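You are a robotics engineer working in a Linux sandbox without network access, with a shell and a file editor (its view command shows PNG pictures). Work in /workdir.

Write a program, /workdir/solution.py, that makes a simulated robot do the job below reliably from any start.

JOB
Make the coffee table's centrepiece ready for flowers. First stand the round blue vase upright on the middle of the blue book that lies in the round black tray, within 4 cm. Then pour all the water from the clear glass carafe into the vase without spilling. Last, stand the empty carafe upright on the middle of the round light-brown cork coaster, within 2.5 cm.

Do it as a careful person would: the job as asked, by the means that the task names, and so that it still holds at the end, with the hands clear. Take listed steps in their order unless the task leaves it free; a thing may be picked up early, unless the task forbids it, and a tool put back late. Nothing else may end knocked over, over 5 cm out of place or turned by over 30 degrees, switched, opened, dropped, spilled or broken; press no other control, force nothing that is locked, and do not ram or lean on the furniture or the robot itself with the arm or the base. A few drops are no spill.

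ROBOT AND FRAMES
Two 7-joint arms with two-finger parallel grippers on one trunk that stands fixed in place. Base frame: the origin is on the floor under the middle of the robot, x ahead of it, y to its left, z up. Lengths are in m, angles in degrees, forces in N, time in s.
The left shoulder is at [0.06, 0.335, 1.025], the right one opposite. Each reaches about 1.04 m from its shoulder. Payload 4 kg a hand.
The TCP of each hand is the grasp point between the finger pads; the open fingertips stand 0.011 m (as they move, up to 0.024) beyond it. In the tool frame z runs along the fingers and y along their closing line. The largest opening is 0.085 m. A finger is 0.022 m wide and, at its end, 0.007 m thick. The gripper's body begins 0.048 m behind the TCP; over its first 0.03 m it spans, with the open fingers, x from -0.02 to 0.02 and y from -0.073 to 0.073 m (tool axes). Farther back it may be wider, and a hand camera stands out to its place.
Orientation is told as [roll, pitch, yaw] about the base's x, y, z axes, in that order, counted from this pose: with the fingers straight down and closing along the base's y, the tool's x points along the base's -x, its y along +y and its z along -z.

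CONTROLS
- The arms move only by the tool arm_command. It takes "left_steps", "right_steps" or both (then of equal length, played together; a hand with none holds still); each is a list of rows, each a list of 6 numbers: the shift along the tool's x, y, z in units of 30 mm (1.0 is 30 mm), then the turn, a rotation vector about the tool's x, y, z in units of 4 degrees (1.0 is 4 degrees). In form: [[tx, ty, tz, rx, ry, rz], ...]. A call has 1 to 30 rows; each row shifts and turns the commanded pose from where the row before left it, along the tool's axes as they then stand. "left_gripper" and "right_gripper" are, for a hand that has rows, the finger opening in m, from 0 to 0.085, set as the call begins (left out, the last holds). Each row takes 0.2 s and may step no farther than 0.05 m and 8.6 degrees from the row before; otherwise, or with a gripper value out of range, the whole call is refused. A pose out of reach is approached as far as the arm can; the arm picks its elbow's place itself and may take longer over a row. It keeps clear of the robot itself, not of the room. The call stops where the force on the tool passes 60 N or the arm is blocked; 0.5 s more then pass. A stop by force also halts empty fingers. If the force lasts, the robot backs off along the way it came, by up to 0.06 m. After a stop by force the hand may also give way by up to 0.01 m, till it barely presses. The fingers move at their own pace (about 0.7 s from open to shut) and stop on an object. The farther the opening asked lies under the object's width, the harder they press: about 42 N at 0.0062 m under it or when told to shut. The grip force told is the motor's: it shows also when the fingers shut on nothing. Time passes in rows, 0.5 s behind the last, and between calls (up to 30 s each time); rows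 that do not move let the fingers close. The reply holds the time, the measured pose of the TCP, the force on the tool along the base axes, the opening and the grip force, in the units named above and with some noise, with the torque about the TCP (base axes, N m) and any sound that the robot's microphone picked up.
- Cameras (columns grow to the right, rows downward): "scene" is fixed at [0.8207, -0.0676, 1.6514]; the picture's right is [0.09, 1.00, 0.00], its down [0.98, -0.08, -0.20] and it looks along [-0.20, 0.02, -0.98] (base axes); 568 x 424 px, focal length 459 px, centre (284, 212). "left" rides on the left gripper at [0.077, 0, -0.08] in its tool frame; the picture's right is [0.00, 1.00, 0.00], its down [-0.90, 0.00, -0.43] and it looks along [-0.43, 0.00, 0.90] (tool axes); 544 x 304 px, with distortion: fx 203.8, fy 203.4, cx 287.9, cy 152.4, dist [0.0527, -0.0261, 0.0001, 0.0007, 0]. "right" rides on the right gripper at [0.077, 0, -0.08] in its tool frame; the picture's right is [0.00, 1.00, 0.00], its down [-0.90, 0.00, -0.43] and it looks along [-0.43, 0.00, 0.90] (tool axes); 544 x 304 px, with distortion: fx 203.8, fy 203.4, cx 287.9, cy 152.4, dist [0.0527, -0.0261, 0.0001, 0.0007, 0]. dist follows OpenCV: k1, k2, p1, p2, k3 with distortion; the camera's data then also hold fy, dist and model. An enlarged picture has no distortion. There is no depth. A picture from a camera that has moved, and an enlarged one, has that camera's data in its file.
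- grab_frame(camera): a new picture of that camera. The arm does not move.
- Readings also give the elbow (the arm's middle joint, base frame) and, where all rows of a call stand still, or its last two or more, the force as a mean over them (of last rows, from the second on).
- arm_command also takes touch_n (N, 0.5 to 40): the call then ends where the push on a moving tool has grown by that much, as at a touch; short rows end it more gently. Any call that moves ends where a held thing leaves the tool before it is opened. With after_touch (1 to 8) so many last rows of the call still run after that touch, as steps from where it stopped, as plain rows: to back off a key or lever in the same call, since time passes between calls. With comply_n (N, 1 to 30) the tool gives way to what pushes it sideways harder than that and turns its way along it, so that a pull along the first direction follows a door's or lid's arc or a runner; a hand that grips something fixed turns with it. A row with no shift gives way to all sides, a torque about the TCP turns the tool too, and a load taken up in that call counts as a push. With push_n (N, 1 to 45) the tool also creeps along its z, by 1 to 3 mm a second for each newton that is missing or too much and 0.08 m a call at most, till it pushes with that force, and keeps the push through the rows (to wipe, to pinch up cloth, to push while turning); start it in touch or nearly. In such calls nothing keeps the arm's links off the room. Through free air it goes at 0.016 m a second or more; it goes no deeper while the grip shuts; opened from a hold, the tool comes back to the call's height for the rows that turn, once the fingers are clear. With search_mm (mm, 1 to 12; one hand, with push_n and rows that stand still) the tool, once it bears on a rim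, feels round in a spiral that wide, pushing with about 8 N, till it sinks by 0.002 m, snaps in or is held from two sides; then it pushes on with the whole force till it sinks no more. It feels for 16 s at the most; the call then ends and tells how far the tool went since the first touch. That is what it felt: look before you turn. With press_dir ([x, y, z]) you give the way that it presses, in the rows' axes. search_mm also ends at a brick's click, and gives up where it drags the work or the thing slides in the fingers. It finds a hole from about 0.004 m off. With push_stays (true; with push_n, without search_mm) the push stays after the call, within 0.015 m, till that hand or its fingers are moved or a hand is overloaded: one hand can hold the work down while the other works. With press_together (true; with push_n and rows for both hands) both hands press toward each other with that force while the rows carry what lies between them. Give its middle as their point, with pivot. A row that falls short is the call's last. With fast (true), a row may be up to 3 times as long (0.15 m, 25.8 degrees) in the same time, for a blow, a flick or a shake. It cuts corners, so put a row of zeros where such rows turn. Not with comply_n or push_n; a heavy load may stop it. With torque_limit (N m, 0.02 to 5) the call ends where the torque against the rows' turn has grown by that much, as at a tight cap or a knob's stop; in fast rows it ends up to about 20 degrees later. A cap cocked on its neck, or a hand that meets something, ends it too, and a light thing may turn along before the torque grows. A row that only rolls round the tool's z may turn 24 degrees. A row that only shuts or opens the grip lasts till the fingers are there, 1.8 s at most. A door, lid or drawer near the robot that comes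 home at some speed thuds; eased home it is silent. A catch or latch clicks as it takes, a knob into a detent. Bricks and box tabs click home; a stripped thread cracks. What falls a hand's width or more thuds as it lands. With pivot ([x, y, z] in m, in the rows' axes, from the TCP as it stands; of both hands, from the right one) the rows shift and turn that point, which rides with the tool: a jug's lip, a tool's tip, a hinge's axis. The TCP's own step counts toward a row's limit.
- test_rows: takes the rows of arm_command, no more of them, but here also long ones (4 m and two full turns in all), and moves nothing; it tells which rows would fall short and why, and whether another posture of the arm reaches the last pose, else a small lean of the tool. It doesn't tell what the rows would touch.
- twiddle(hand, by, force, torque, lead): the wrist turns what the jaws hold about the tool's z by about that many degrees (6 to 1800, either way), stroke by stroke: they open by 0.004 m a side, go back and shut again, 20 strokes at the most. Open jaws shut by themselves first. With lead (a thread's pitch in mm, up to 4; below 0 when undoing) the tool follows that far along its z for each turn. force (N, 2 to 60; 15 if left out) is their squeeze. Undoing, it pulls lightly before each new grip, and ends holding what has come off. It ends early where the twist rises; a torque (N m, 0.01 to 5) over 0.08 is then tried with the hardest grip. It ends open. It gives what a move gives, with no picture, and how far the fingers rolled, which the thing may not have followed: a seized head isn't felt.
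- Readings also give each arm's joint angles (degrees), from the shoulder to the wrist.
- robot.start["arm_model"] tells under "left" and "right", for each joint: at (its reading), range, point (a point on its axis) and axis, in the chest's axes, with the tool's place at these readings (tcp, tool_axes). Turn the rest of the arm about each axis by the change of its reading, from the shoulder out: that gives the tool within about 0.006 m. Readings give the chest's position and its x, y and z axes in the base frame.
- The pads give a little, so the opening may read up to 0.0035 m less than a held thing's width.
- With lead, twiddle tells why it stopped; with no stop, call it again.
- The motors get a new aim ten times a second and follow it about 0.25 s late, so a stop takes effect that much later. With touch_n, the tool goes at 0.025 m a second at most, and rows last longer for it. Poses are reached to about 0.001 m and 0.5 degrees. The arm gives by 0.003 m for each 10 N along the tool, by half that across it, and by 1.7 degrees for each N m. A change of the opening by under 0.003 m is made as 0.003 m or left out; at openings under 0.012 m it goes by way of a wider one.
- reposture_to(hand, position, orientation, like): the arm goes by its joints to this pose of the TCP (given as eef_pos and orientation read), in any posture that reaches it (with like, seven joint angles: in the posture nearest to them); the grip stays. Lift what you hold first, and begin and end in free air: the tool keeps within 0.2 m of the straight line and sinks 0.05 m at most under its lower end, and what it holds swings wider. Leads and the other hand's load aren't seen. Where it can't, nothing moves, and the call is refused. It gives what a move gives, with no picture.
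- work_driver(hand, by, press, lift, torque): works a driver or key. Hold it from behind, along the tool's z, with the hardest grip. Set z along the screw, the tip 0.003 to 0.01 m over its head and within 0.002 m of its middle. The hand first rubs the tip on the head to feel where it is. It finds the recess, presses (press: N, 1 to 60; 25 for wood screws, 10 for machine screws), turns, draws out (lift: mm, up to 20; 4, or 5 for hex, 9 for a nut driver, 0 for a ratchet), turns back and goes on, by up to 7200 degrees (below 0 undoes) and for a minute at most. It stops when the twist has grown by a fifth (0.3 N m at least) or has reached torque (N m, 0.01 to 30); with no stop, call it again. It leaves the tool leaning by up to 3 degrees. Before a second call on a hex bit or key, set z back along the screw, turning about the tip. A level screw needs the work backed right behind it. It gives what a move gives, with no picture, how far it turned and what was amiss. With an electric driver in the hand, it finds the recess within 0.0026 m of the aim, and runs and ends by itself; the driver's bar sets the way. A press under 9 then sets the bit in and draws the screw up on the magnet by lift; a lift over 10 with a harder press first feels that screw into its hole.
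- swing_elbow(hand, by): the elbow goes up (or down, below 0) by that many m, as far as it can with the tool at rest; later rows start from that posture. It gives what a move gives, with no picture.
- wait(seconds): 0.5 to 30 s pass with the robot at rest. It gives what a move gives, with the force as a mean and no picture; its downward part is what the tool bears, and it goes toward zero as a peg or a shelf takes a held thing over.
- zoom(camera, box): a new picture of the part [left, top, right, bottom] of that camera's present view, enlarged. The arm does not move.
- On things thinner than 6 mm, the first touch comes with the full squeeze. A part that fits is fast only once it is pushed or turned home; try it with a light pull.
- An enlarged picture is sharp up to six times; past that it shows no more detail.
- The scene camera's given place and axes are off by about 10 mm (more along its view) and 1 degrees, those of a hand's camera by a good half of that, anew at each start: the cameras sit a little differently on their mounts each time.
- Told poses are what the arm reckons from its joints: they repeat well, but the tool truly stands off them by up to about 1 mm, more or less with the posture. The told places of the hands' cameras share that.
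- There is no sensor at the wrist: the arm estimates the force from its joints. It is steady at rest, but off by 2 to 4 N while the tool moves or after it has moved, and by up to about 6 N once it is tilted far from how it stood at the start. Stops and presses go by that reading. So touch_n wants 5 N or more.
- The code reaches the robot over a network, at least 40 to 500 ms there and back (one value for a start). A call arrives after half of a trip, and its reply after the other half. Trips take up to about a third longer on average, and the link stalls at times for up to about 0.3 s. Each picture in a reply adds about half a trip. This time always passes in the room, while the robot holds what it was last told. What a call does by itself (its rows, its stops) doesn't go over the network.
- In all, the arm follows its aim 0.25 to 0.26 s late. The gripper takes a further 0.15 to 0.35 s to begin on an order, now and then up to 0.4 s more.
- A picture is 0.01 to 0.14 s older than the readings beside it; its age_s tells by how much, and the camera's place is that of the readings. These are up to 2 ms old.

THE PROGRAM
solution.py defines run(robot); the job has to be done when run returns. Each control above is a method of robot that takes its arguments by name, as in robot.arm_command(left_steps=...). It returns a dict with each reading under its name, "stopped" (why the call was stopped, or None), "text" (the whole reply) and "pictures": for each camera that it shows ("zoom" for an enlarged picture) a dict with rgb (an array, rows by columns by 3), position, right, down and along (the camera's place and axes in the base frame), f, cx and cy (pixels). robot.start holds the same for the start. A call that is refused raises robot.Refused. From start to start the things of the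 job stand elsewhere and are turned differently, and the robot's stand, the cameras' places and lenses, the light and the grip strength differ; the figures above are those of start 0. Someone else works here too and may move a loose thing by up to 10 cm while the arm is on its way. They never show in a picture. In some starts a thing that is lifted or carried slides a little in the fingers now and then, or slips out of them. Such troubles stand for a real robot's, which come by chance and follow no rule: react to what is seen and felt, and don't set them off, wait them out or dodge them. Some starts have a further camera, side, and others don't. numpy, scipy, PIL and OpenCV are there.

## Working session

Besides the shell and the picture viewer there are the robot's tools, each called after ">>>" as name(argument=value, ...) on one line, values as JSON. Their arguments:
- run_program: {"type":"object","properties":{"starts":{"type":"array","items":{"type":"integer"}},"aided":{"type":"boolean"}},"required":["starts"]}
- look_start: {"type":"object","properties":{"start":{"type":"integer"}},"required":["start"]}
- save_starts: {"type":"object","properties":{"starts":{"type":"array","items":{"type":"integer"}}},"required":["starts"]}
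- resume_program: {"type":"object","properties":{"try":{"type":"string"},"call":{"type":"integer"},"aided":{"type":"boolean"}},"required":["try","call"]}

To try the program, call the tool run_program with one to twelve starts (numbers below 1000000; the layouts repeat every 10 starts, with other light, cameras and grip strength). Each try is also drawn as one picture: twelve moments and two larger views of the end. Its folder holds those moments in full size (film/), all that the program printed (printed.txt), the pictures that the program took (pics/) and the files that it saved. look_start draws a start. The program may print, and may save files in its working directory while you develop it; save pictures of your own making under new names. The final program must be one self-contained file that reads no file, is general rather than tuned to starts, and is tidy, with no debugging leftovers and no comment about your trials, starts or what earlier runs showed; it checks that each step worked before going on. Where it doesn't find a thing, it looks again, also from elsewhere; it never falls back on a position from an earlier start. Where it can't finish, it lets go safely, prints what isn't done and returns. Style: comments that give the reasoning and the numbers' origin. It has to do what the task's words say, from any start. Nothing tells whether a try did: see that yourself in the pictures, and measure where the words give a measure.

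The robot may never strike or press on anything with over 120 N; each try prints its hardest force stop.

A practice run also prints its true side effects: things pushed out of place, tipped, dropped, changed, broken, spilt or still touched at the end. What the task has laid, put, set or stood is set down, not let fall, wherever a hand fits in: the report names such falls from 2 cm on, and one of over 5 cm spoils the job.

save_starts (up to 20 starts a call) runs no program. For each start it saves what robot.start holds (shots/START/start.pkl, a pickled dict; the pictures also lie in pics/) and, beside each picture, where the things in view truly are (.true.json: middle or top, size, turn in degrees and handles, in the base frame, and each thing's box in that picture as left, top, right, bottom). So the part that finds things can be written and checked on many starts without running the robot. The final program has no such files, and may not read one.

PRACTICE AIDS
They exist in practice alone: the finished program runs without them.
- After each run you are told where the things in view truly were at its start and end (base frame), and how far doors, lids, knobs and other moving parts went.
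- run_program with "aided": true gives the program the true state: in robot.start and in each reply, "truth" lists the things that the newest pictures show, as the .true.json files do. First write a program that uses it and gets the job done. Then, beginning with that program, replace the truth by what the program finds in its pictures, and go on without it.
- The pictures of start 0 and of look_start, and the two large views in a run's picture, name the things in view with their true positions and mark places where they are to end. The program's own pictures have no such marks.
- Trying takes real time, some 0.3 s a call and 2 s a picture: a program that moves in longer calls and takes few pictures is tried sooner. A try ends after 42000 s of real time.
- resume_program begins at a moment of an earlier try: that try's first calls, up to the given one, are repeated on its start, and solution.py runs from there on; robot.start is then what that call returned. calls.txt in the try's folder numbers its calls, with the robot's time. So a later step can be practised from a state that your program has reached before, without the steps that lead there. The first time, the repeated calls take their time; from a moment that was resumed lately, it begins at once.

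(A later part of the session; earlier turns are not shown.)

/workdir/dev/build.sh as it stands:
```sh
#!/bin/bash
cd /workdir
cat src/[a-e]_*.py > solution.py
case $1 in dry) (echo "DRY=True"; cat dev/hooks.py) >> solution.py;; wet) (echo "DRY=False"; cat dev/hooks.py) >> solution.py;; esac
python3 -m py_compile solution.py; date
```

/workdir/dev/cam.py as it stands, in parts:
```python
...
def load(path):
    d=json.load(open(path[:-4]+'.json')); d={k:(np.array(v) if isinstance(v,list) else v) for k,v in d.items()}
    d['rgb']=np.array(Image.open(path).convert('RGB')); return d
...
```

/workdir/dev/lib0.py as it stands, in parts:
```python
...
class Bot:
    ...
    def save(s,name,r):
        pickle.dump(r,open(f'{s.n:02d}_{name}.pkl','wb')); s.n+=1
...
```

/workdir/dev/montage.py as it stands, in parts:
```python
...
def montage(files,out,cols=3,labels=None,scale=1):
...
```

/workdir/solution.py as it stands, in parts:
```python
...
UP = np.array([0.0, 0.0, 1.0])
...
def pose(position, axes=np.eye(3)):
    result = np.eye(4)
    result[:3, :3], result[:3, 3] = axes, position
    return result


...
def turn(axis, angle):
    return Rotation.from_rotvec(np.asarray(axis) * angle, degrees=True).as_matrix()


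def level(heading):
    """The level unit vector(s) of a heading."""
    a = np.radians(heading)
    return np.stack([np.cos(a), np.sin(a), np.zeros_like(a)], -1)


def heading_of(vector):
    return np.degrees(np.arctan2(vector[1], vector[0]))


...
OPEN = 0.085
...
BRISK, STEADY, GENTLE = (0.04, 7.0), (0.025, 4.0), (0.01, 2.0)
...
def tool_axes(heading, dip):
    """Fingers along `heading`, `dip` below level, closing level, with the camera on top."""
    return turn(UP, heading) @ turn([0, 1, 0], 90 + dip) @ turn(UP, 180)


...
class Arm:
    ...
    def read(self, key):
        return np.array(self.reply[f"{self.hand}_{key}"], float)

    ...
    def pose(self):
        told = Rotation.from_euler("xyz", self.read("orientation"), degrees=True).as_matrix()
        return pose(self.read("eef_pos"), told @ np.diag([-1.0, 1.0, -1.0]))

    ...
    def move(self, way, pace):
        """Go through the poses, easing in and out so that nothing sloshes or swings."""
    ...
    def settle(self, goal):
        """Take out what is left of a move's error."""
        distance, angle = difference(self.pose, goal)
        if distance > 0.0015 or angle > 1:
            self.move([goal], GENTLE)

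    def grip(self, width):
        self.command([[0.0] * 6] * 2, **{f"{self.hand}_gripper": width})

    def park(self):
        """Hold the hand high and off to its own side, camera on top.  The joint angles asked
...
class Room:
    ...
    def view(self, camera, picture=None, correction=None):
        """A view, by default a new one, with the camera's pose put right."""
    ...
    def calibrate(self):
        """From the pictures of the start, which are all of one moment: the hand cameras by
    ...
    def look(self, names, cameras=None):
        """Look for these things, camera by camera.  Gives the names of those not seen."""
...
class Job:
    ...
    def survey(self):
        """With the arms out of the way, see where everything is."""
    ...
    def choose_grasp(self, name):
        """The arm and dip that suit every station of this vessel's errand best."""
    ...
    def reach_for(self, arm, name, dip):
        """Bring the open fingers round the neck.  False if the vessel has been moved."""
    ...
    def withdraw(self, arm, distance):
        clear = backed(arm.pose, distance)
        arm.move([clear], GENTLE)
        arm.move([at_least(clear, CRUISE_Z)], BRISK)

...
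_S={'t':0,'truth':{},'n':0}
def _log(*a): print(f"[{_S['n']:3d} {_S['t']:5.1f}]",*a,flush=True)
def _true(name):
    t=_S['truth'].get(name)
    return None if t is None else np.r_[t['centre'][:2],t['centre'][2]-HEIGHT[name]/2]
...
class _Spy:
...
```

```bash
cd /workdir && cat src/e_job.py dev/hooks.py
```

```text
# ----------------------------------------------------------------------------- the job

GOAL = {"vase": "book", "carafe": "coaster"}
# Well inside the 4 and 2.5 cm that are asked, to leave room for the cameras' error.
GOOD_ENOUGH = {"vase": 0.025, "carafe": 0.016}
# Height of the grasp: the waist of the neck, where the flare above keeps it from sliding.
NECK = {"vase": 0.168, "carafe": 0.198}
GRIP_WIDTH = {"vase": (0.062, 0.079), "carafe": (0.050, 0.068)}
# Dips of the fingers, the preferred first.  The table is too low for a level hand, and
# beyond 30 degrees the palm would meet the carafe's rim.
DIPS = {"vase": (45, 55, 35), "carafe": (30, 22)}
CRUISE_Z = TABLE_Z + HEIGHT["carafe"] + 0.1         # an empty hand passes over everything
CARRY_Z = TABLE_Z + TRAY_HEIGHT + 0.02              # a vessel's foot passes over the tray
# The pour: the carafe's tilt, and how far its lip is then short of and above the middle of
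# the vase's mouth.  Up to 60 degrees this keeps the carafe clear of vase and tray.  Water
# reaches the lip at about 85 degrees and shoots forward, so the lip stays on the near side,
# and low, so that the mouth catches the spray.  The carafe's shoulder slopes by 20 degrees:
# it drains only beyond 110.
POUR = np.array([(0, .11, .18), (30, .07, .145), (45, .05, .11), (60, .03, .07), (70, .02, .03),
                 (78, .016, .013), (86, .016, .007), (100, .016, .005), (114, .015, .005),
                 (128, .014, .006)])
AIM_TILT, FULL_TILT = 60, POUR[-1, 0]


def hold_at(name, dip):
    """A vessel's pose in the tool frame when it is gripped as planned."""
    return np.linalg.inv(pose(NECK[name] * UP, tool_axes(0, dip)))


def standing(hold, place, heading):
    """The tool pose that has a vessel upright at a place."""
    return pose(place, turn(UP, heading)) @ np.linalg.inv(hold)


def backed(tool, distance):
    return shifted(tool, -distance * tool[:3, 2])


def at_least(tool, height):
    return shifted(tool, max(height - tool[2, 3], 0) * UP)


def pouring(hold, vase, style, tilts):
    """Tool poses of the pour.  A style is the angle from the hand's heading to the way the
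    carafe leans, and that way as it begins to lean and from AIM_TILT on."""
    lean, first, last = style
    poses = []
    for tilt in tilts:
        toward = np.interp(tilt, (0, AIM_TILT), (first, last))
        short, above = (np.interp(tilt, POUR[:, 0], column) for column in POUR.T[1:])
        lip = vase - short * level(toward) + (HEIGHT["vase"] + above) * UP
        axes = turn(UP, toward) @ turn([0, 1, 0], tilt) @ turn(UP, -lean)
        foot = lip - axes @ (RIM_RADIUS * level(lean) + HEIGHT["carafe"] * UP)
        poses.append(pose(foot, axes) @ np.linalg.inv(hold))
    return poses


def tilts_between(start, end, step=4):
    return np.linspace(start, end, int(abs(end - start) / step) + 2)[1:]


def detours(start, end):
    """Ways from one pose to another: straight, and bent to either side."""
    half = resample(np.array([[start, end]]), np.array([0.5]), STEADY)[0][0, 0]
    across = level(heading_of(end[:3, 3] - start[:3, 3]) + 90)
    return [[shifted(half, bend * across), end] for bend in (0, 0.1, -0.1, 0.22, -0.22)]


class Job:
    def __init__(self, robot):
        self.robot = robot
        self.arms = {hand: Arm(robot, hand) for hand in HANDS}
        self.room = Room(robot, self.arms)
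        self.places = self.room.places
        self.poured = False

    # Looking

    def survey(self):
        """With the arms out of the way, see where everything is."""
        for arm in self.arms.values():
            arm.park()
        missing = self.room.look(("book", "coaster", "vase", "carafe"))
        if missing == ["coaster"] and self.in_place("carafe"):
            return                  # hidden under the carafe, and seen nowhere else
        for arm in self.arms.values():
            for swing, reach in itertools.product((0, -30), (0.55, 0.72)):
                heading = arm.side * swing
                lookout = pose(arm.shoulder + reach * level(heading) - 0.17 * UP,
                               tool_axes(heading, 45))
                if missing and arm.can_go([lookout]):
                    arm.move([lookout], BRISK)
                    missing = self.room.look(missing)
            arm.park()
        if missing:
            raise Trouble(f"no camera shows the {' or the '.join(missing)} standing on the table")

    def in_place(self, name):
        return (name in self.places and GOAL[name] in self.places
                and apart(self.places[name], self.places[GOAL[name]]) < GOOD_ENOUGH[name])

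    def top_of(self, name):
        return self.places[name] + HEIGHT[name] * UP

    def look_closely(self, arm, name):
        """Measure a standing vessel from the hand.  False if it is not where expected."""
        place, score = fit(self.room.view(arm.hand), name, self.places[name], 0.024)
        if score < LIKELY or apart(place, self.places[name]) > 0.02:
            return False
        self.room.measured(name, place)
        return True

    def check_hold(self, arm):
        """See how the vessel sits in the fingers now.  Gives the view used."""
        name, view, tool = arm.held, self.room.view(arm.hand), arm.pose
        # Fit in the vessel's own frame, in which it stands upright at the origin.
        inward = np.linalg.inv(arm.hold)
        local = View(view.picture)
        local.position, local.axes = carried(inward, arm.mount)[0], inward[:3, :3] @ MOUNT_AXES
        shift, score = fit(local, name, np.zeros(3), 0.012, 0.016)
        if score < 0.2:
            raise Trouble(f"the {name} does not sit in the fingers as it did")
        arm.hold = arm.hold @ pose(shift)
        return view

    def water_seen(self, arm, view):
        """Looking down the neck, the water is a grey disc that ends at the carafe's wall."""
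        arc = level(np.linspace(-35, 35, 15))
        inside, outside = (blue(view.colours(carried(arm.pose @ arm.hold, r * arc + 0.02 * UP)[None], 2))
                           for r in (0.032, 0.062))
        return float(np.median(inside - outside))

    # Taking and setting down

    def approaches(self, arm, name, place, dip):
        """For each heading, the legs of a grasp: over to a pose from which the camera sees the
        vessel with the fingers still above its rim, then in along the fingers."""
        plans = []
        for heading in arm.headings(place):
            grasp = standing(hold_at(name, dip), place, heading)
            watch = at_least(backed(grasp, 0.11), place[2] + HEIGHT[name] + 0.05)
            plans.append([[at_least(arm.pose, CRUISE_Z), at_least(watch, CRUISE_Z), watch],
                          [backed(grasp, 0.06), grasp]])
        return plans

    def pour_styles(self, arm, vase):
        """A lean of about 60 degrees lets the pads, not friction, bear most of the carafe's
        moment, and keeps the lower finger off the vase.  Tilting swings the wrist round toward
        the mouth, so the carafe is turned the other way by some 55 degrees as it leans."""
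        return [(lean, heading + lean, heading + lean + np.sign(lean) * swing)
                for heading in arm.headings(vase, 60, 15)
                for lean in (60, -60) for swing in (25, 55, 85)]

    def choose_grasp(self, name):
        """The arm and dip that suit every station of this vessel's errand best."""
        others = self.room.vessels(but=name)
        options = []
        for arm, (rank, dip) in itertools.product(self.arms.values(), enumerate(DIPS[name])):
            cost = 0.2 * rank + sum(
                arm.costs(self.approaches(arm, name, place, dip), [others] * 2).min()
                for place in (self.places[name], self.top_of(GOAL[name])))
            if name == "carafe" and not self.poured:
                vase = self.places["vase"]
                cost += arm.costs([[pouring(hold_at(name, dip), vase, style, POUR[:, 0])]
                                   for style in self.pour_styles(arm, vase)], [{}]).min()
            options.append((cost, arm, dip))
        return min(options, key=lambda option: option[0])[1:]

    def reach_for(self, arm, name, dip):
        """Bring the open fingers round the neck.  False if the vessel has been moved."""
        plans = self.approaches(arm, name, self.places[name], dip)
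        index = arm.choose(plans, [self.room.vessels(but=name)] * 2)
        heading, before = arm.headings(self.places[name])[index], self.room.vessels()
        arm.move(plans[index][0], BRISK)
        self.room.look(self.room.vessels(but=name), ["scene"])
        if any(apart(place, self.places[other]) > 0.02 for other, place in before.items()):
            return False
        for distance in (0.06, 0.0):
            if not self.look_closely(arm, name):
                return False
            goal = backed(standing(hold_at(name, dip), self.places[name], heading), distance)
            arm.move([goal], GENTLE)
        arm.settle(goal)
        return True

    def take(self, name):
        arm, dip = self.choose_grasp(name)
        for _ in range(4):
            if self.reach_for(arm, name, dip):
                break
            print(f"Something has been moved; looking for the {name} again.")
            self.withdraw(arm, 0.03)
            if self.room.look(("book", "coaster", "vase", "carafe")):
                self.survey()
        else:
            raise Trouble(f"the hand camera does not find the {name}")
        arm.grip(0.0)
        low, high = GRIP_WIDTH[name]
        if not low < arm.read("width") < high:
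            raise Trouble(f"the fingers did not close on the neck of the {name}")
        arm.held, arm.hold = name, hold_at(name, dip)
        # Try the grip just off the table before trusting it any higher.
        self.check_hold(arm)
        arm.move([shifted(arm.pose, 0.015 * UP)], GENTLE)
        self.check_hold(arm)
        arm.move([shifted(arm.pose, (CARRY_Z - (arm.pose @ arm.hold)[2, 3]) * UP)], STEADY)
        return arm

    def carry(self, arm, place):
        """Take the held vessel to above a place.  Gives the hand's heading there."""
        self.room.look(self.room.vessels(but=arm.held), ["scene"])
        options = []
        for heading in arm.headings(place):
            down = standing(arm.hold, place, heading)
            over = shifted(down, (CARRY_Z - place[2]) * UP)
            options += [(heading, [way, [down, backed(down, 0.03)]]) for way in detours(arm.pose, over)]
        headings, plans = zip(*options)
        index = arm.choose(plans, [self.room.vessels(but=arm.held)] * 2)
        arm.move(plans[index][0], STEADY)
        return headings[index]

    def lower(self, arm, place, heading):
        """Go down to just short of the place."""
        self.check_hold(arm)
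        arm.move([standing(arm.hold, place + 0.025 * UP, heading)], STEADY)
        self.check_hold(arm)

    def set_down(self, arm, place, heading):
        """Feel for the support, let go and back off."""
        arm.move([standing(arm.hold, place + 0.008 * UP, heading)], GENTLE)
        # The force reading drifts by up to 4 N in motion, so a touch that comes too early
        # has to come a second time to count.
        touches = 0
        for _ in range(3):
            way = np.array([shifted(arm.pose, -0.0015 * row * UP) for row in range(13)])
            touches += bool(arm.command(rows_through(way), touch_n=6))
            if touches > 1 or touches and (arm.pose @ arm.hold)[2, 3] < place[2] + 0.003:
                break
        else:
            raise Trouble(f"the {arm.held} meets no support")
        self.places[arm.held] = place
        self.room.sightings.pop(arm.held, None)
        self.let_go(arm)

    def let_go(self, arm):
        arm.held = None
        arm.grip(OPEN)
        if arm.read("width") < OPEN - 0.003:
            arm.grip(OPEN)
        self.withdraw(arm, 0.09)

    def withdraw(self, arm, distance):
        clear = backed(arm.pose, distance)
        arm.move([clear], GENTLE)
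        arm.move([at_least(clear, CRUISE_Z)], BRISK)

    def put(self, arm):
        """Stand the held vessel on its goal, following the goal if that is moved."""
        base = GOAL[arm.held]
        self.room.look([base])
        for _ in range(4):
            place = self.top_of(base)
            heading = self.carry(arm, place)
            self.room.look([base])
            if apart(place, self.places[base]) < 0.012:
                self.lower(arm, place, heading)
                self.set_down(arm, place, heading)
                return
            print(f"The {base} has been moved; following it.")
        raise Trouble(f"the {base} does not stay put")

    # Pouring

    def bring_to_vase(self, arm):
        """Hold the carafe upright beside the vase.  Gives the style of pour chosen."""
        self.room.look(("book", "vase"))
        for _ in range(4):
            if not self.in_place("vase"):
                raise Trouble("the vase is no longer on the middle of the book")
            vase = self.places["vase"]
            options = []
            for style in self.pour_styles(arm, vase):
                poses = pouring(arm.hold, vase, style, POUR[:, 0])
                options += [(style, [way, poses[1:]]) for way in detours(arm.pose, poses[0])]
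            styles, plans = zip(*options)
            index = arm.choose(plans, [{"vase": vase}, {}])
            arm.move(plans[index][0], STEADY)
            self.room.look(("book", "vase"))
            if apart(vase, self.places["vase"]) < 0.012:
                return styles[index]
        raise Trouble("the vase does not stay put")

    def tip(self, arm, style):
        """Empty the carafe into the vase and bring it upright again."""
        def go(tilt, pace):
            tilts = tilts_between(tilt_of(arm.pose @ arm.hold), tilt)
            arm.move(pouring(arm.hold, self.places["vase"], style, tilts), pace)

        self.check_hold(arm)
        try:
            go(AIM_TILT, STEADY)
            # Here one picture shows both rims, so the camera's own error cancels.
            place, score = fit(self.check_hold(arm), "vase", self.places["vase"], 0.024)
            if score < 0.15 or apart(place, self.places["vase"]) > 0.02:
                raise Trouble("the vase is not under the lip")
            self.places["vase"] = place
            go(78, GENTLE)
            # 4 degrees a second give a thin stream.  Between the stages the lip is put
            # back over the mouth if the carafe has slid.
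            for tilt, rate in ((94, 0.8), (110, 0.8), (FULL_TILT, 1.5)):
                self.check_hold(arm)
                go(tilt, (0.004, rate))
            arm.reply = self.robot.wait(seconds=1.5)        # the last drops
            self.check_hold(arm)
            return tilt_of(arm.pose @ arm.hold) > FULL_TILT - 8
        finally:
            if arm.held:
                go(0, STEADY)

    def pour(self, arm):
        over_wood = arm.pose
        full = self.water_seen(arm, self.check_hold(arm))
        for _ in range(2):
            drained = self.tip(arm, self.bring_to_vase(arm))
            # Compare against the same background as before.
            plans = [[way] for way in detours(arm.pose, over_wood)]
            arm.move(plans[arm.choose(plans, [self.room.vessels(but="carafe")])][0], STEADY)
            left = self.water_seen(arm, self.check_hold(arm))
            if drained and left < max(0.5 * full, 0.06):
                self.poured = True
                return
        raise Trouble("there is still water in the carafe")

    # The whole

    def make_safe(self):
        """After trouble: stand whatever is held where it was taken from, and clear the hands."""
        for arm in self.arms.values():
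            arm.reply = self.robot.wait(seconds=0.5)
            if arm.held and arm.read("width") > 0.04:
                place = self.places[arm.held]
                self.set_down(arm, place, self.carry(arm, place))
            elif arm.pose[2, 3] < CRUISE_Z or arm.read("width") < OPEN - 0.003:
                self.let_go(arm)

    def undone(self):
        steps = {"the vase is not on the middle of the book": self.in_place("vase"),
                 "the water is not poured": self.poured,
                 "the carafe is not on the middle of the coaster": self.in_place("carafe")}
        return [text for text, done in steps.items() if not done]

    def next_step(self):
        if not self.in_place("vase"):
            self.put(self.take("vase"))
        else:
            arm = self.take("carafe")
            if not self.poured:
                self.pour(arm)
            self.put(arm)

    def run(self):
        self.room.calibrate()
        for _ in range(8):
            try:
                self.survey()
                if not self.undone():
                    print("Done: the vase is on the book, filled, and the carafe on the coaster.")
                    return
                self.next_step()
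            except (Trouble, self.robot.Refused) as trouble:
                print(f"Trouble: {trouble}.")
                self.make_safe()
        print("Not done: " + "; ".join(self.undone() or ["the result could not be checked"]) + ".")


def run(robot):
    Job(robot).run()


# ---- development hooks
import time as _time
np.set_printoptions(precision=1,suppress=True,linewidth=200)
_N={'round vase':'vase','hardback book':'book','carafe':'carafe','coaster':'coaster'}
_S={'t':0,'truth':{},'n':0}
def _log(*a): print(f"[{_S['n']:3d} {_S['t']:5.1f}]",*a,flush=True)
def _true(name):
    t=_S['truth'].get(name)
    return None if t is None else np.r_[t['centre'][:2],t['centre'][2]-HEIGHT[name]/2]
def _err(name,p):
    t=_true(name); return (p*1000).round() if t is None else f'err {(p-t)*1000}'
class _Spy:
    def __init__(s,r):
        s._r=r; s.start=r.start; s.Refused=r.Refused; s._note(r.start)
    def _note(s,rep):
        _S['t']=rep.get('time',_S['t'])
        for t in rep.get('truth') or []:
            if t['name'] in _N:
                n=_N[t['name']]; old=_S['truth'].get(n); job=_S.get('job')
                if old and job and np.linalg.norm(np.subtract(old['centre'],t['centre']))>0.004 and not any(a.held==n for a in job.arms.values()): _log('TRUTH MOVED',n,old['centre'],t['centre'],t['tilt'])
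                _S['truth'][n]=t
    def __getattr__(s,k):
        f=getattr(s._r,k)
        def g(**a):
            _S['n']+=1
            try: rep=f(**a)
            except s.Refused as e: _log('REFUSED',k,e); raise
            s._note(rep)
            if k=='test_rows':
                if 'fall short' in rep['text']: _log('test',rep['text'][:170])
            elif k not in('grab_frame','zoom'):
                x=[l[:110] for l in rep['text'].split('\n') if not l.startswith(('left','right','chest','time'))]
                if x: _log(k,x)
            return rep
        return g
def _wrap(cls,name,after):
    f=getattr(cls,name)
    def g(self,*a,**k):
        r=f(self,*a,**k); after(self,r,*a,**k); return r
    setattr(cls,name,g)
_fit=fit
def fit(*a,**k):
    r=_fit(*a,**k); _S['fit']=r
    if a[1]=='vase' and a[3]==0.024 and any(x.held=='carafe' for x in _S['job'].arms.values()): _log('aim',_err('vase',r[0]),'shift',(r[0]-a[2])*1000,round(r[1],2))
    return r
_wrap(Room,'look',lambda s,r,names,cameras=None:_log('look',*[f'{n} {_err(n,s.places[n])}' for n in names if n in s.places],'MISSING' if r else '',r or ''))
_wrap(Room,'calibrate',lambda s,r:_log('mounts',[(a.mount-MOUNT)*1000 for a in s.arms.values()]))
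_wrap(Job,'look_closely',lambda s,r,arm,name:_log('close',name,r,_err(name,_S['fit'][0]),round(_S['fit'][1],2)))
_wrap(Job,'choose_grasp',lambda s,r,name:(_S.update(dip=r[1]),_log('GRASP',name,r[0].hand,r[1])))
_wrap(Job,'bring_to_vase',lambda s,r,arm:_log('style',np.array(r)))
_wrap(Job,'water_seen',lambda s,r,*a:_log('water',round(r,3)))
def _hold(s,r,arm,*a,**k):
    n=arm.held; v=arm.pose@arm.hold; t=_S['truth'].get(n); d=np.linalg.inv(hold_at(n,_S['dip']))@arm.hold
    e='' if t is None else f"centre err {(carried(v,HEIGHT[n]/2*UP)[0]-t['centre'])*1000} true tilt {t['tilt']}"
    _log('hold rim',(carried(d,HEIGHT[n]*UP)[0]-HEIGHT[n]*UP)*1000,f"pitch {np.degrees(d[0,2]):.1f} q {_S['fit'][1]:.2f} tilt {tilt_of(v):.0f}",e,'w',arm.read('width')*1000,arm.read('finger_force'),'F',arm.read('contact_force'))
_wrap(Job,'check_hold',_hold)
def _mv(s,r,way,pace):
    d,a=difference(s.pose,way[-1])
    if len(way)>1 or d>0.003: _log(s.hand,'at',(s.pose[:3,3]*1000).round(),f'miss {d*1000:.1f} {a:.1f}','q',s.read('joint angles').round())
_wrap(Arm,'move',_mv)
_lg=Job.let_go
def _let(s,arm):
    if arm.held: _log('release foot',(arm.pose@arm.hold)[:3,3]*1000,_S['truth'].get(arm.held,{}).get('foot_top_z'),'F',arm.read('contact_force'))
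    _lg(s,arm)
Job.let_go=_let
if DRY:
    def _tip(self,arm,style):
        _log('dry pour ok',arm.can_go(pouring(arm.hold,self.places['vase'],style,[*tilts_between(0,128,10),*tilts_between(128,0,10)]))); self.poured=True; return True
    Job.tip=_tip
    _ws=Job.water_seen
    Job.water_seen=lambda s,*a:_ws(s,*a)*(not s.poured)
def run(robot):
    _S['job']=j=Job(_Spy(robot)); t=_time.time(); j.run()
    if not DRY:
        v=j.room.view('scene')
        for n,h in (('book',0.27),('carafe',0.09)):
            p=j.places[n]+HEIGHT[n]/2*UP; u=v.project(p); r=h/v.pixel_size(p)
            robot.zoom(camera='scene',box=[int(x) for x in (*np.maximum(u-r,0),*np.minimum(u+r,v.size))])
    print('real',round(_time.time()-t),'cpu',round(_time.process_time())); print((' '*150+'\n')*20)
```

```bash
cd /workdir && ls runs; d=$(ls -d runs/*|tail -1); grep -v '^ *$' $d/printed.txt; ls $d $d/pics | head -150
```

```text
002_start1
003_start0
004_start8
005_start8
006_start8
007_start8
009_start0
[  0   0.0] mounts [array([-0.6, -1.7, -6.9]), array([-3.4, -4.1,  3.6])]
[  3  17.7] look book err [2. 5. 0.] coaster err [2.4 2.5 0. ] vase err [ 1.  4. -0.] carafe err [ 3.5  3.5 -0. ]  
[  3  17.7] GRASP vase left 45
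[  5  25.0] TRUTH MOVED vase [0.629, -0.159, 0.525] [0.663, -0.191, 0.526] 1
[  5  25.0] left at [605. -82. 678.] miss 2.3 0.3 q [  0.  77. -40.  88.  36.  -3.  31.]
[  6  25.0] TRUTH MOVED vase [0.663, -0.191, 0.526] [0.669, -0.196, 0.525] 0
[  6  25.0] look carafe err [ 3.5  3.5 -0. ]  
[  7  25.0] TRUTH MOVED vase [0.669, -0.196, 0.525] [0.687, -0.213, 0.525] 0
[  7  25.0] close vase False err [-36.5  58.5  -0. ] 0.14
Something has been moved; looking for the vase again.
[ 10  29.2] look book err [2. 5. 0.] coaster err [2.4 3.1 0. ] vase err [ 2.5  3.  -0. ] carafe err [ 3.5  3.5 -0. ]  
[ 12  32.4] left at [ 645. -146.  675.] miss 1.2 0.2 q [ 20.  73. -22.  80.  20. -11.  16.]
[ 13  32.4] look carafe err [ 3.5  3.5 -0. ]  
[ 14  32.4] close vase True err [-0.5 -3.  -0. ] 0.58
[ 16  35.4] close vase True err [ 0. -2. -0.] 0.58
[ 19  39.5] hold rim [ 0.2 -0.2  0.5] pitch -0.0 q 0.68 tilt 0 centre err [ 0.9 -1.1  1.4] true tilt 0 w 73.1 41.8 F [1.5 1.3 1.7]
[ 21  41.1] hold rim [ 0.2 -0.2  0.5] pitch -0.0 q 0.68 tilt 0 centre err [ 0.3 -1.4  0.8] true tilt 0 w 73.1 41.0 F [-1.  -0.1 -8.7]
[ 23  44.1] look book err [1.3 1.  0. ]  
[ 24  44.1] look carafe err [ 2. -2. -0.]  
[ 26  50.2] left at [694. 202. 737.] miss 3.0 0.3 q [-24.  65. -35. 100.  36.  -9.  21.]
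[ 27  50.2] look book err [2.3 0.3 0. ]  
[ 28  50.2] hold rim [ 1.2  1.8 -6.3] pitch -0.0 q 0.54 tilt 0 centre err [ 0.  -6.   3.4] true tilt 5 w 73.1 41.1 F [-1.5 -0.2 -8.3]
[ 30  52.4] hold rim [ 1.2  1.8 -6.5] pitch -0.0 q 0.52 tilt 0 centre err [ 0.8 -7.   1.9] true tilt 5 w 73.1 41.5 F [-1.3  1.5 -7.3]
[ 32  55.6] arm_command ['stopped in row 6 (left hand): the force on the tool changed by as much as was asked; the commanded pose now li']
[ 33  57.0] arm_command ['stopped in row 4 (left hand): the force on the tool changed by as much as was asked; the commanded pose now li']
[ 33  57.0] release foot [695.9 201.8 462.1] [0.454, 0.656] F [-1.3  0.2 -5.1]
[ 34  58.4] TRUTH MOVED vase [0.696, 0.208, 0.555] [0.695, 0.213, 0.553] 2
[ 35  61.4] TRUTH MOVED vase [0.695, 0.213, 0.553] [0.694, 0.219, 0.552] 0
[ 38  65.7] look book err [1.8 1.  0. ] coaster err [-0.1 -2.5  0. ] vase err [-0.5  3.5 -0. ] carafe err [ 2. -2. -0.]  
[ 38  65.7] GRASP carafe right 30
[ 40  71.8] right at [ 823. -259.  729.] miss 1.2 0.3 q [-20.  74. -29.  87.  25. -28.  20.]
[ 41  71.8] look vase err [-0.5  3.5 -0. ]  
[ 42  71.8] close carafe True err [-2.  -0.5 -0. ] 0.54
[ 44  74.8] close carafe True err [-1.3  0.  -0. ] 0.51
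[ 47  79.3] hold rim [ 2.  -0.   0.8] pitch 0.0 q 0.45 tilt 0 centre err [ 0.6 -0.1  1.4] true tilt 0 w 56.7 40.9 F [-1.2 -0.2 -1.1]
[ 49  81.0] hold rim [ 2.  -0.   0.8] pitch 0.0 q 0.46 tilt 1 centre err [0.7 0.  1.2] true tilt 1 w 56.7 41.3 F [  0.1  -0.4 -10.3]
[ 51  83.3] hold rim [1.5 0.  0.5] pitch 0.0 q 0.42 tilt 1 centre err [-0.1 -0.4  0.7] true tilt 0 w 56.7 41.4 F [ -0.4   0.4 -11.1]
[ 51  83.3] water 0.258
[ 52  83.3] look book err [-0.5 -2.5  0. ] vase err [-2.5  0.5 -0. ]  
[ 54  88.0] right at [682.  74. 774.] miss 1.6 0.3 q [ 27.  63. -15.  98. -19. -44.  22.]
[ 55  88.0] look book err [ 0.8 -1.8  0. ] vase err [-2.5  0.5 -0. ]  
[ 55  88.0] style [ 60.   86.4 171.4]
[ 56  88.0] dry pour ok True
[ 58  93.2] right at [ 907. -220.  769.] miss 1.9 0.5 q [-14.  75. -31.  68.  28. -12.  13.]
[ 59  93.2] hold rim [ 4.2  0.  -0.7] pitch 0.0 q 0.47 tilt 0 centre err [4.8 2.  0.6] true tilt 3 w 56.300000000000004 40.0 F [-1.5  1.1 -8.9]
[ 59  93.2] water 0.303
[ 62  93.2] look coaster err [-0.1 -2.5  0. ] MISSING ['coaster']
[ 63  93.2] look vase err [-2.5  0.5 -0. ]  
[ 65  96.8] right at [ 718. -353.  770.] miss 0.8 0.4 q [-44.  70. -37. 104.  46. -26.  18.]
[ 68  96.8] look coaster err [-0.1 -2.5  0. ] MISSING ['coaster']
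[ 69  96.8] hold rim [ 4.5 -0.2  0. ] pitch 0.0 q 0.43 tilt 0 centre err [5.7 1.7 2.1] true tilt 2 w 56.300000000000004 39.9 F [ -2.1   0.9 -10. ]
[ 71  99.3] hold rim [ 4.5 -0.2  0. ] pitch 0.0 q 0.46 tilt 0 centre err [5.  2.4 0.6] true tilt 2 w 56.300000000000004 40.3 F [-1.6 -0.3 -9.5]
[ 73 102.8] arm_command ['stopped in row 7 (right hand): the force on the tool changed by as much as was asked; the commanded pose now l']
[ 73 102.8] release foot [ 722.8 -350.2  438.2] [0.435, 0.689] F [-0.3  1.3 -5.6]
[ 74 105.1] TRUTH MOVED carafe [0.718, -0.353, 0.562] [0.714, -0.354, 0.561] 0
[ 80 111.7] look book err [-0.5 -2.5  0. ] coaster err [-1.1 -3.5  0. ] vase err [-2.   0.5 -0. ] carafe err [-1.5  0.  -0. ]  
Done: the vase is on the book, filled, and the carafe on the coaster.
real 233 cpu 12
runs/009_start0:
calls.txt
film
film.png
pics
printed.txt
solution.py

runs/009_start0/pics:
000_left.json
000_left.png
000_right.json
000_right.png
000_scene.json
000_scene.png
005_scene.json
005_scene.png
009_scene.json
009_scene.png
010_left.json
010_left.png
013_scene.json
013_scene.png
016_scene.json
016_scene.png
017_left.json
017_left.png
019_left.json
019_left.png
023_left.json
023_left.png
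025_left.json
025_left.png
028_scene.json
028_scene.png
029_scene.json
029_scene.png
033_scene.json
033_scene.png
034_left.json
034_left.png
036_left.json
036_left.png
046_scene.json
046_scene.png
050_scene.json
050_scene.png
051_right.json
051_right.png
053_right.json
053_right.png
057_right.json
057_right.png
059_right.json
059_right.png
062_right.json
062_right.png
063_scene.json
063_scene.png
066_scene.json
066_scene.png
071_right.json
071_right.png
072_scene.json
072_scene.png
073_left.json
073_left.png
074_right.json
074_right.png
075_scene.json
075_scene.png
078_scene.json
078_scene.png
079_left.json
079_left.png
080_right.json
080_right.png
081_right.json
081_right.png
083_right.json
083_right.png
092_scene.json
092_scene.png
093_left.json
093_left.png
094_right.json
094_right.png
```

```bash
cd /workdir && cat dev/montage.py dev/cam.py; P=runs/009_start0/pics; python3 - <<'E'
from PIL import Image
P='/workdir/runs/009_start0/pics/'
fs=['023_left','034_left','057_right','071_right']
W=Image.new('RGB',(1088*2,608*2))
for i,f in enumerate(fs):
    W.paste(Image.open(P+f+'.png').resize((1088,608),Image.LANCZOS),((i%2)*1088,(i//2)*608))
W.save('dev/m1.png')
E
```

```text
import sys,numpy as np
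from PIL import Image, ImageDraw
def montage(files,out,cols=3,labels=None,scale=1):
    ims=[Image.open(f).convert('RGB') if isinstance(f,str) else Image.fromarray(f) for f in files]
    if scale!=1: ims=[i.resize((int(i.width*scale),int(i.height*scale)),Image.LANCZOS) for i in ims]
    w=max(i.width for i in ims);h=max(i.height for i in ims)
    rows=(len(ims)+cols-1)//cols
    M=Image.new('RGB',(w*cols,h*rows))
    d=ImageDraw.Draw(M)
    for k,i in enumerate(ims):
        M.paste(i,((k%cols)*w,(k//cols)*h))
        t=labels[k] if labels else (files[k] if isinstance(files[k],str) else str(k))
        d.text(((k%cols)*w+3,(k//cols)*h+3),str(t)[-40:],fill=(255,255,0))
    M.save(out)
if __name__=='__main__':
    montage(sys.argv[3:],sys.argv[1],int(sys.argv[2]))
import numpy as np, cv2, json
from PIL import Image
def load(path):
    d=json.load(open(path[:-4]+'.json')); d={k:(np.array(v) if isinstance(v,list) else v) for k,v in d.items()}
    d['rgb']=np.array(Image.open(path).convert('RGB')); return d
def project(c,P):
    d=np.asarray(P,float)-c['position']; z=d@c['along']; x=d@c['right']/z; y=d@c['down']/z
    if c.get('dist') is not None:
        k1,k2,p1,p2,k3=c['dist']; r=x*x+y*y; g=1+r*(k1+r*(k2+r*k3))
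        x,y=x*g+2*p1*x*y+p2*(r+2*x*x),y*g+p1*(r+2*y*y)+2*p2*x*y
    return np.stack([c['f']*x+c['cx'],c.get('fy',c['f'])*y+c['cy']],-1)
```

View /workdir/dev/m1.png

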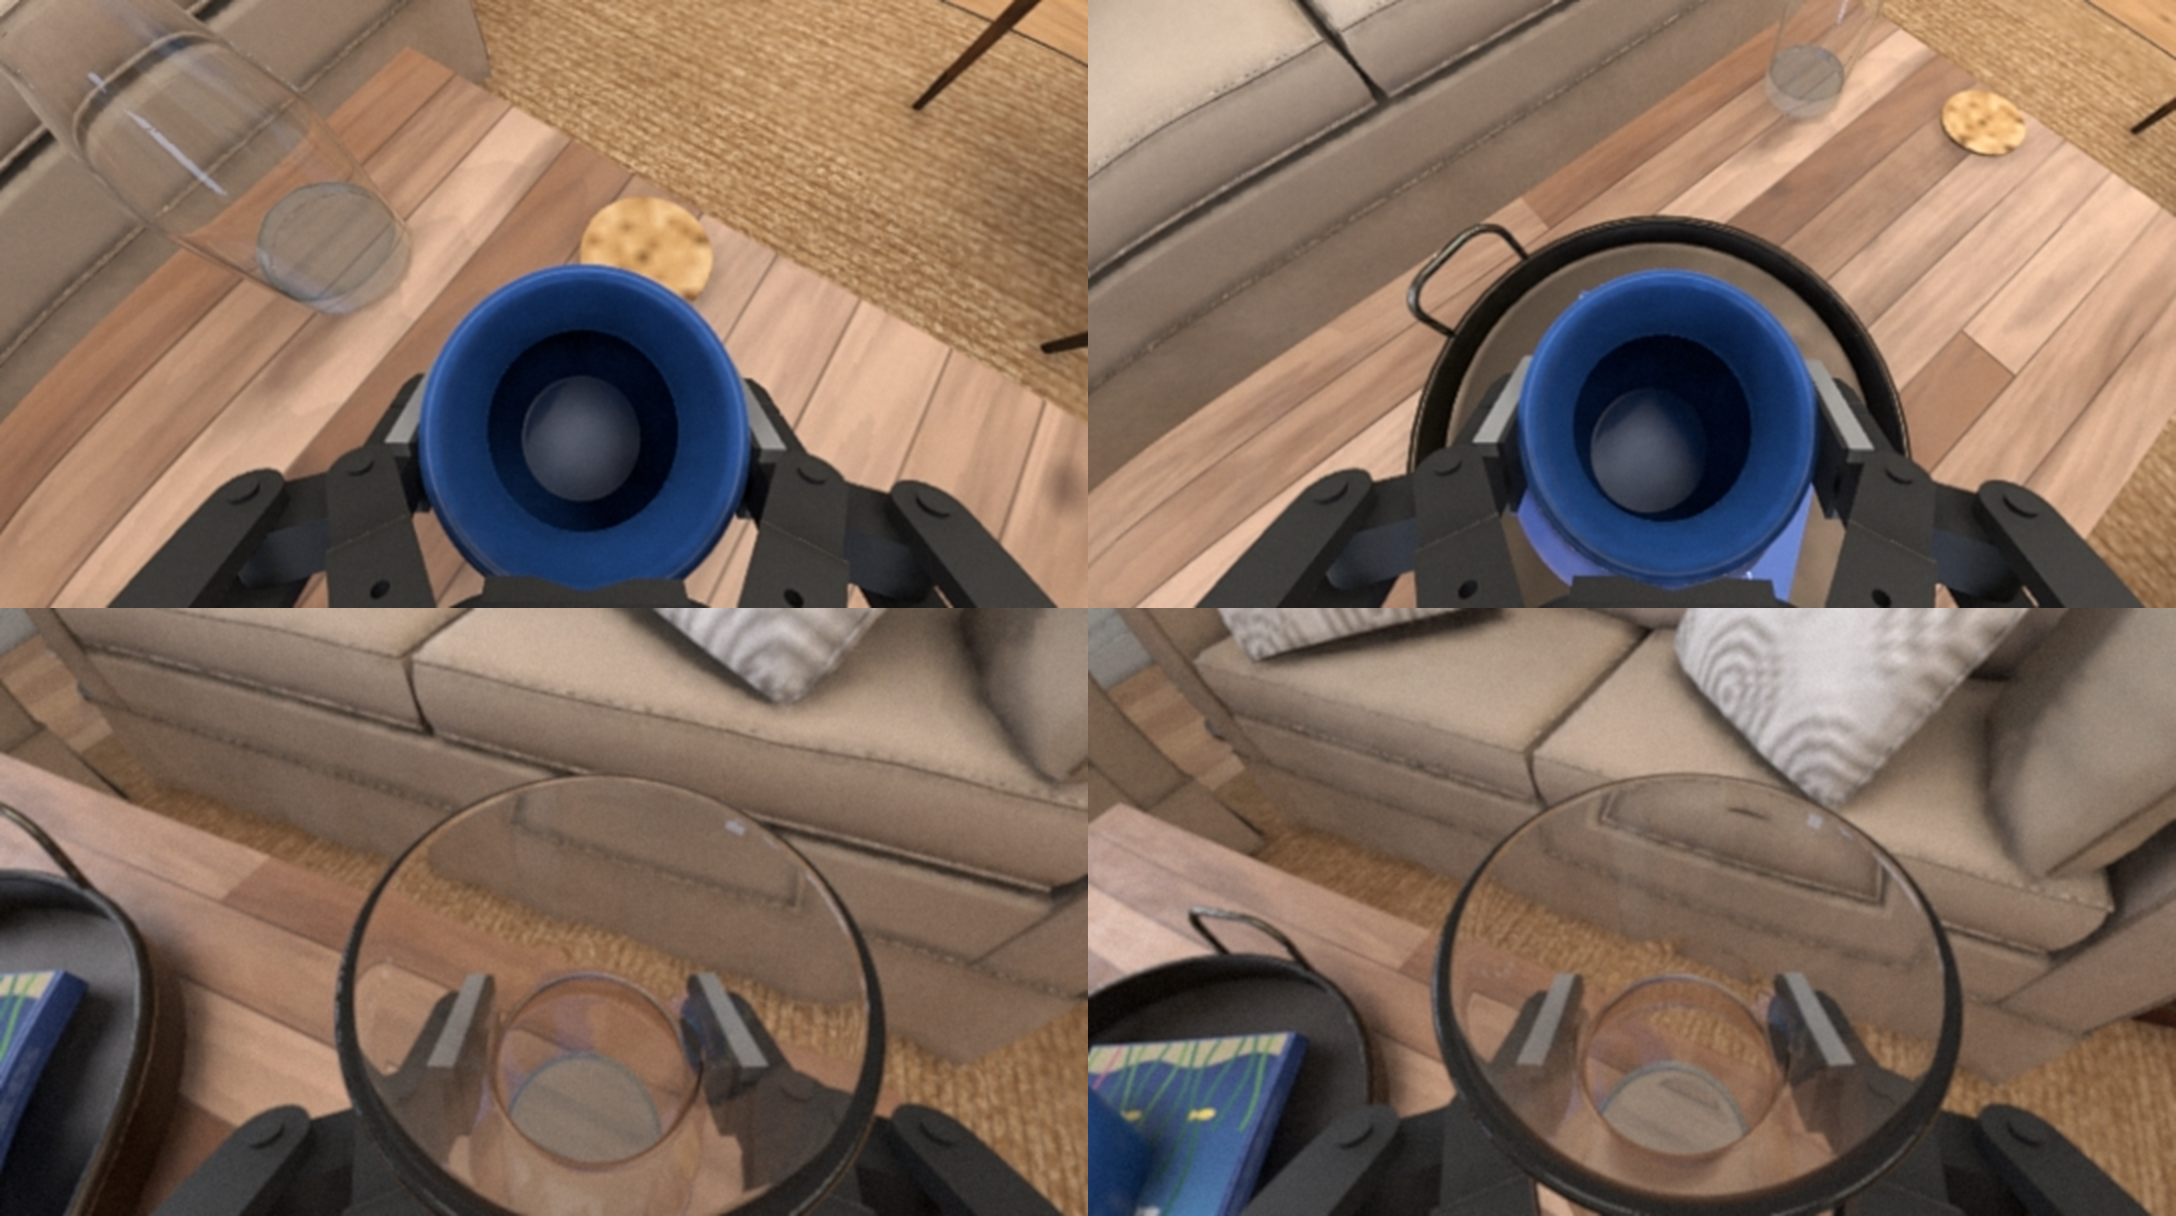

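```bash
cd /workdir && cat > dev/e5.py <<'E'

def run(robot):
    _S['job']=j=Job(_Spy(robot)); j.room.calibrate(); j.survey()
    import pickle; out=[]
    for name,trials in (('vase',[(45,.168,0),(45,.163,.004),(35,.17,.003),(35,.165,.003),(35,.161,.003),(28,.172,.004),(28,.167,.004),(28,.163,.004),(28,.159,.004),(35,.165,.008)]),
                        ('carafe',[(30,.198,0),(30,.204,0),(30,.193,0),(22,.198,0),(16,.198,0),(30,.198,-.005)])):
        arm,dip=j.choose_grasp(name)
        for _ in range(3):
            if j.reach_for(arm,name,dip): break
            j.withdraw(arm,0.03); j.room.look(("book", "coaster", "vase", "carafe"))
        heading=heading_of(arm.pose[:3,2])
        for dip,h,back in trials:
            g=pose(_true(name)+h*UP-back*level(heading),tool_axes(heading,dip))
            try:
                arm.move([g],GENTLE); arm.settle(g)
            except Trouble as e: print(e); continue
            f0=arm.read('contact_force'); arm.grip(0.0); v=j.room.view(arm.hand); t=_S['truth'][name]
            _log(name,dip,h,back,'w',arm.read('width'),f0,arm.read('contact_force'),t['centre'],t['tilt'],'tcp',arm.pose[:3,3]*1000)
            out.append((name,dip,v.picture,arm.mount,np.linalg.inv(arm.pose)@pose(_true(name),turn(UP,heading))))
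            arm.grip(OPEN)
        j.withdraw(arm,0.09); arm.park()
    pickle.dump(out,open('holds.pkl','wb')); print((' '*150+'\n')*20)
E
dev/build.sh dry; cat dev/e5.py >> solution.py
```

```text
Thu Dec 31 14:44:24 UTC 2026
```

>>> run_program(starts=[1], aided=true)

```text
start 1: the program ran to its end; ended at 161 s after 100 calls; force stops 0; side effects: none; picture: runs/010_start1/film.png
truly, at the start (base frame, m): round vase middle [0.504, -0.16, 0.525], turned 120.0 degrees; hardback book middle [0.595, 0.235, 0.446], turned 28.0 degrees; carafe middle [0.716, -0.093, 0.555], turned 74.0 degrees; coaster middle [0.737, -0.287, 0.433], turned 140.0 degrees
truly, at the end (base frame, m): round vase middle [0.526, -0.077, 0.525], turned 119.0 degrees; hardback book middle [0.595, 0.235, 0.446], turned 28.0 degrees; carafe middle [0.716, -0.093, 0.555], turned 74.0 degrees; coaster middle [0.737, -0.287, 0.433], turned 140.0 degrees
truly, parts that move: blue book cover turns from 0 (shut) to 178 (open) degrees: -0 at the start, -0 to -0 on the way, -0 at the end
```

```bash
cd /workdir; d=$(ls -d runs/*|tail -1); grep -v '^ *$' $d/printed.txt; ls $d
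```

```text
[  0   0.0] mounts [array([-1.5, -1.5, -7.7]), array([ 2.1, -1.7,  8.1])]
[  3  21.2] look book err [-5.  -4.5  0. ] coaster err [-5.2  0.9  0. ] vase err [-4. -1. -0.] carafe err [-4.5  0.5 -0. ]  
[  3  21.2] GRASP vase left 55
[  5  28.3] left at [ 537. -109.  689.] miss 2.6 0.3 q [  5.  95. -79.  55.  53.  66.  75.]
[  6  28.3] look carafe err [-4.5  0.5 -0. ]  
[  7  28.3] close vase True err [-1.2 -1.8 -0. ] 0.65
[  8  31.3] TRUTH MOVED vase [0.504, -0.16, 0.525] [0.526, -0.076, 0.525] 0
[  9  31.3] close vase False err [-13.  -55.5  -0. ] 0.03
[ 12  34.9] look book err [-3.5 -5.5  0. ] coaster err [-3.4  1.5  0. ] vase err [-5. -2. -0.] carafe err [-3.  0. -0.]  
[ 14  38.4] left at [517. -16. 688.] miss 0.9 0.2 q [-12.  79. -57.  97.  70.  22.  17.]
[ 15  38.4] look carafe err [-3.  0. -0.]  
[ 16  38.4] close vase True err [-0.8 -2.  -0. ] 0.66
[ 18  41.1] close vase True err [-0.5 -1.8 -0. ] 0.57
[ 22  47.6] vase 45 0.168 0 w 0.0728 [0.6 2.3 0.5] [-2.   3.6  4.2] [0.526, -0.077, 0.525] 0 tcp [525.3 -76.4 599.2]
[ 26  52.4] vase 45 0.163 0.004 w 0.076 [ 0.9  2.4 -0.2] [-0.9  5.   4.5] [0.525, -0.077, 0.525] 0 tcp [525.1 -72.5 594.8]
[ 31  59.6] vase 35 0.17 0.003 w 0.0724 [1.1 3.6 1.5] [0.4 1.9 1.3] [0.525, -0.077, 0.525] 0 tcp [524.9 -74.4 599.9]
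[ 35  64.2] vase 35 0.165 0.003 w 0.074 [0.7 3.2 1.3] [-1.5  5.   4.9] [0.526, -0.077, 0.525] 0 tcp [525.3 -73.4 597.3]
[ 40  70.7] vase 35 0.161 0.003 w 0.0775 [1.6 2.7 2. ] [-1.7  4.6  5.4] [0.526, -0.077, 0.525] 0 tcp [525.4 -73.5 593.1]
[ 42  74.8] left at [526. -73. 598.] miss 3.6 0.1 q [-23. 119. -76.  83.  67.  21.  59.]
[ 45  78.2] vase 28 0.172 0.004 w 0.0728 [1.2 4.2 0.8] [0.7 5.  1.5] [0.526, -0.077, 0.525] 0 tcp [525.6 -73.  602.2]
[ 49  83.2] vase 28 0.167 0.004 w 0.0724 [0.7 3.7 1.2] [-0.6  4.9  4.5] [0.526, -0.077, 0.525] 0 tcp [525.9 -72.5 598.2]
[ 53  88.0] vase 28 0.163 0.004 w 0.0757 [1.1 3.2 1.8] [-0.2  5.6  5. ] [0.526, -0.077, 0.525] 0 tcp [526.1 -72.  594.6]
[ 55  91.5] left at [526. -74. 586.] miss 3.6 0.2 q [-22. 120. -74.  82.  62.  20.  64.]
[ 58  94.6] vase 28 0.159 0.004 w 0.0789 [1.5 3.9 2. ] [0.7 5.  4.9] [0.526, -0.077, 0.525] 0 tcp [525.9 -72.7 590.6]
[ 62 100.0] vase 35 0.165 0.008 w 0.0736 [0.8 2.3 1.7] [-0.4  4.7  5.6] [0.526, -0.077, 0.525] 0 tcp [525.7 -68.4 597.1]
[ 66 110.0] GRASP carafe right 30
[ 68 115.3] right at [ 651. -167.  727.] miss 3.6 0.2 q [-32.  77. -39. 106.  54. -25.  24.]
[ 69 115.3] look vase err [ 0. -2. -0.]  
[ 70 115.3] close carafe True err [-0.2 -0.5 -0. ] 0.41
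[ 72 118.4] close carafe True err [-1.  -1.8 -0. ] 0.37
[ 76 124.0] carafe 30 0.198 0 w 0.0568 [-0.4  4.8  1.4] [0.2 5.8 1.1] [0.716, -0.093, 0.555] 0 tcp [715.9 -93.1 627.3]
[ 80 129.0] carafe 30 0.204 0 w 0.0597 [-0.6  5.3  0. ] [1.1 5.3 0.6] [0.716, -0.093, 0.555] 0 tcp [716.4 -92.6 634. ]
[ 84 134.0] carafe 30 0.193 0 w 0.0585 [0.7 4.  1.7] [0.  4.1 1.1] [0.716, -0.093, 0.555] 0 tcp [716.4 -92.6 623.6]
[ 88 139.8] carafe 22 0.198 0 w 0.0564 [-0.1  3.6 -0.1] [ 0.4  3.1 -0.2] [0.716, -0.093, 0.555] 0 tcp [715.5 -93.6 627.2]
[ 92 145.2] carafe 16 0.198 0 w 0.0564 [-0.7  5.1 -0.4] [-1.3  4.1  0.1] [0.716, -0.093, 0.555] 0 tcp [716.  -92.8 628.4]
[ 96 151.7] carafe 30 0.198 -0.005 w 0.0571 [-0.1  3.9  0.3] [0.  3.7 0.9] [0.717, -0.093, 0.555] 1 tcp [718.9 -89.6 627.4]
calls.txt
film
film.png
holds.pkl
pics
printed.txt
solution.py
```

```bash
cd /workdir && python3 - <<'E'
import pickle,sys; sys.path.insert(0,'dev')
from montage import montage
H=pickle.load(open('runs/010_start1/holds.pkl','rb'))
montage([H[i][2]['rgb'] for i in (0,2,5,10,13,14)],'dev/m1.png',2,scale=1.7)
E
```

```text
(no output)
```

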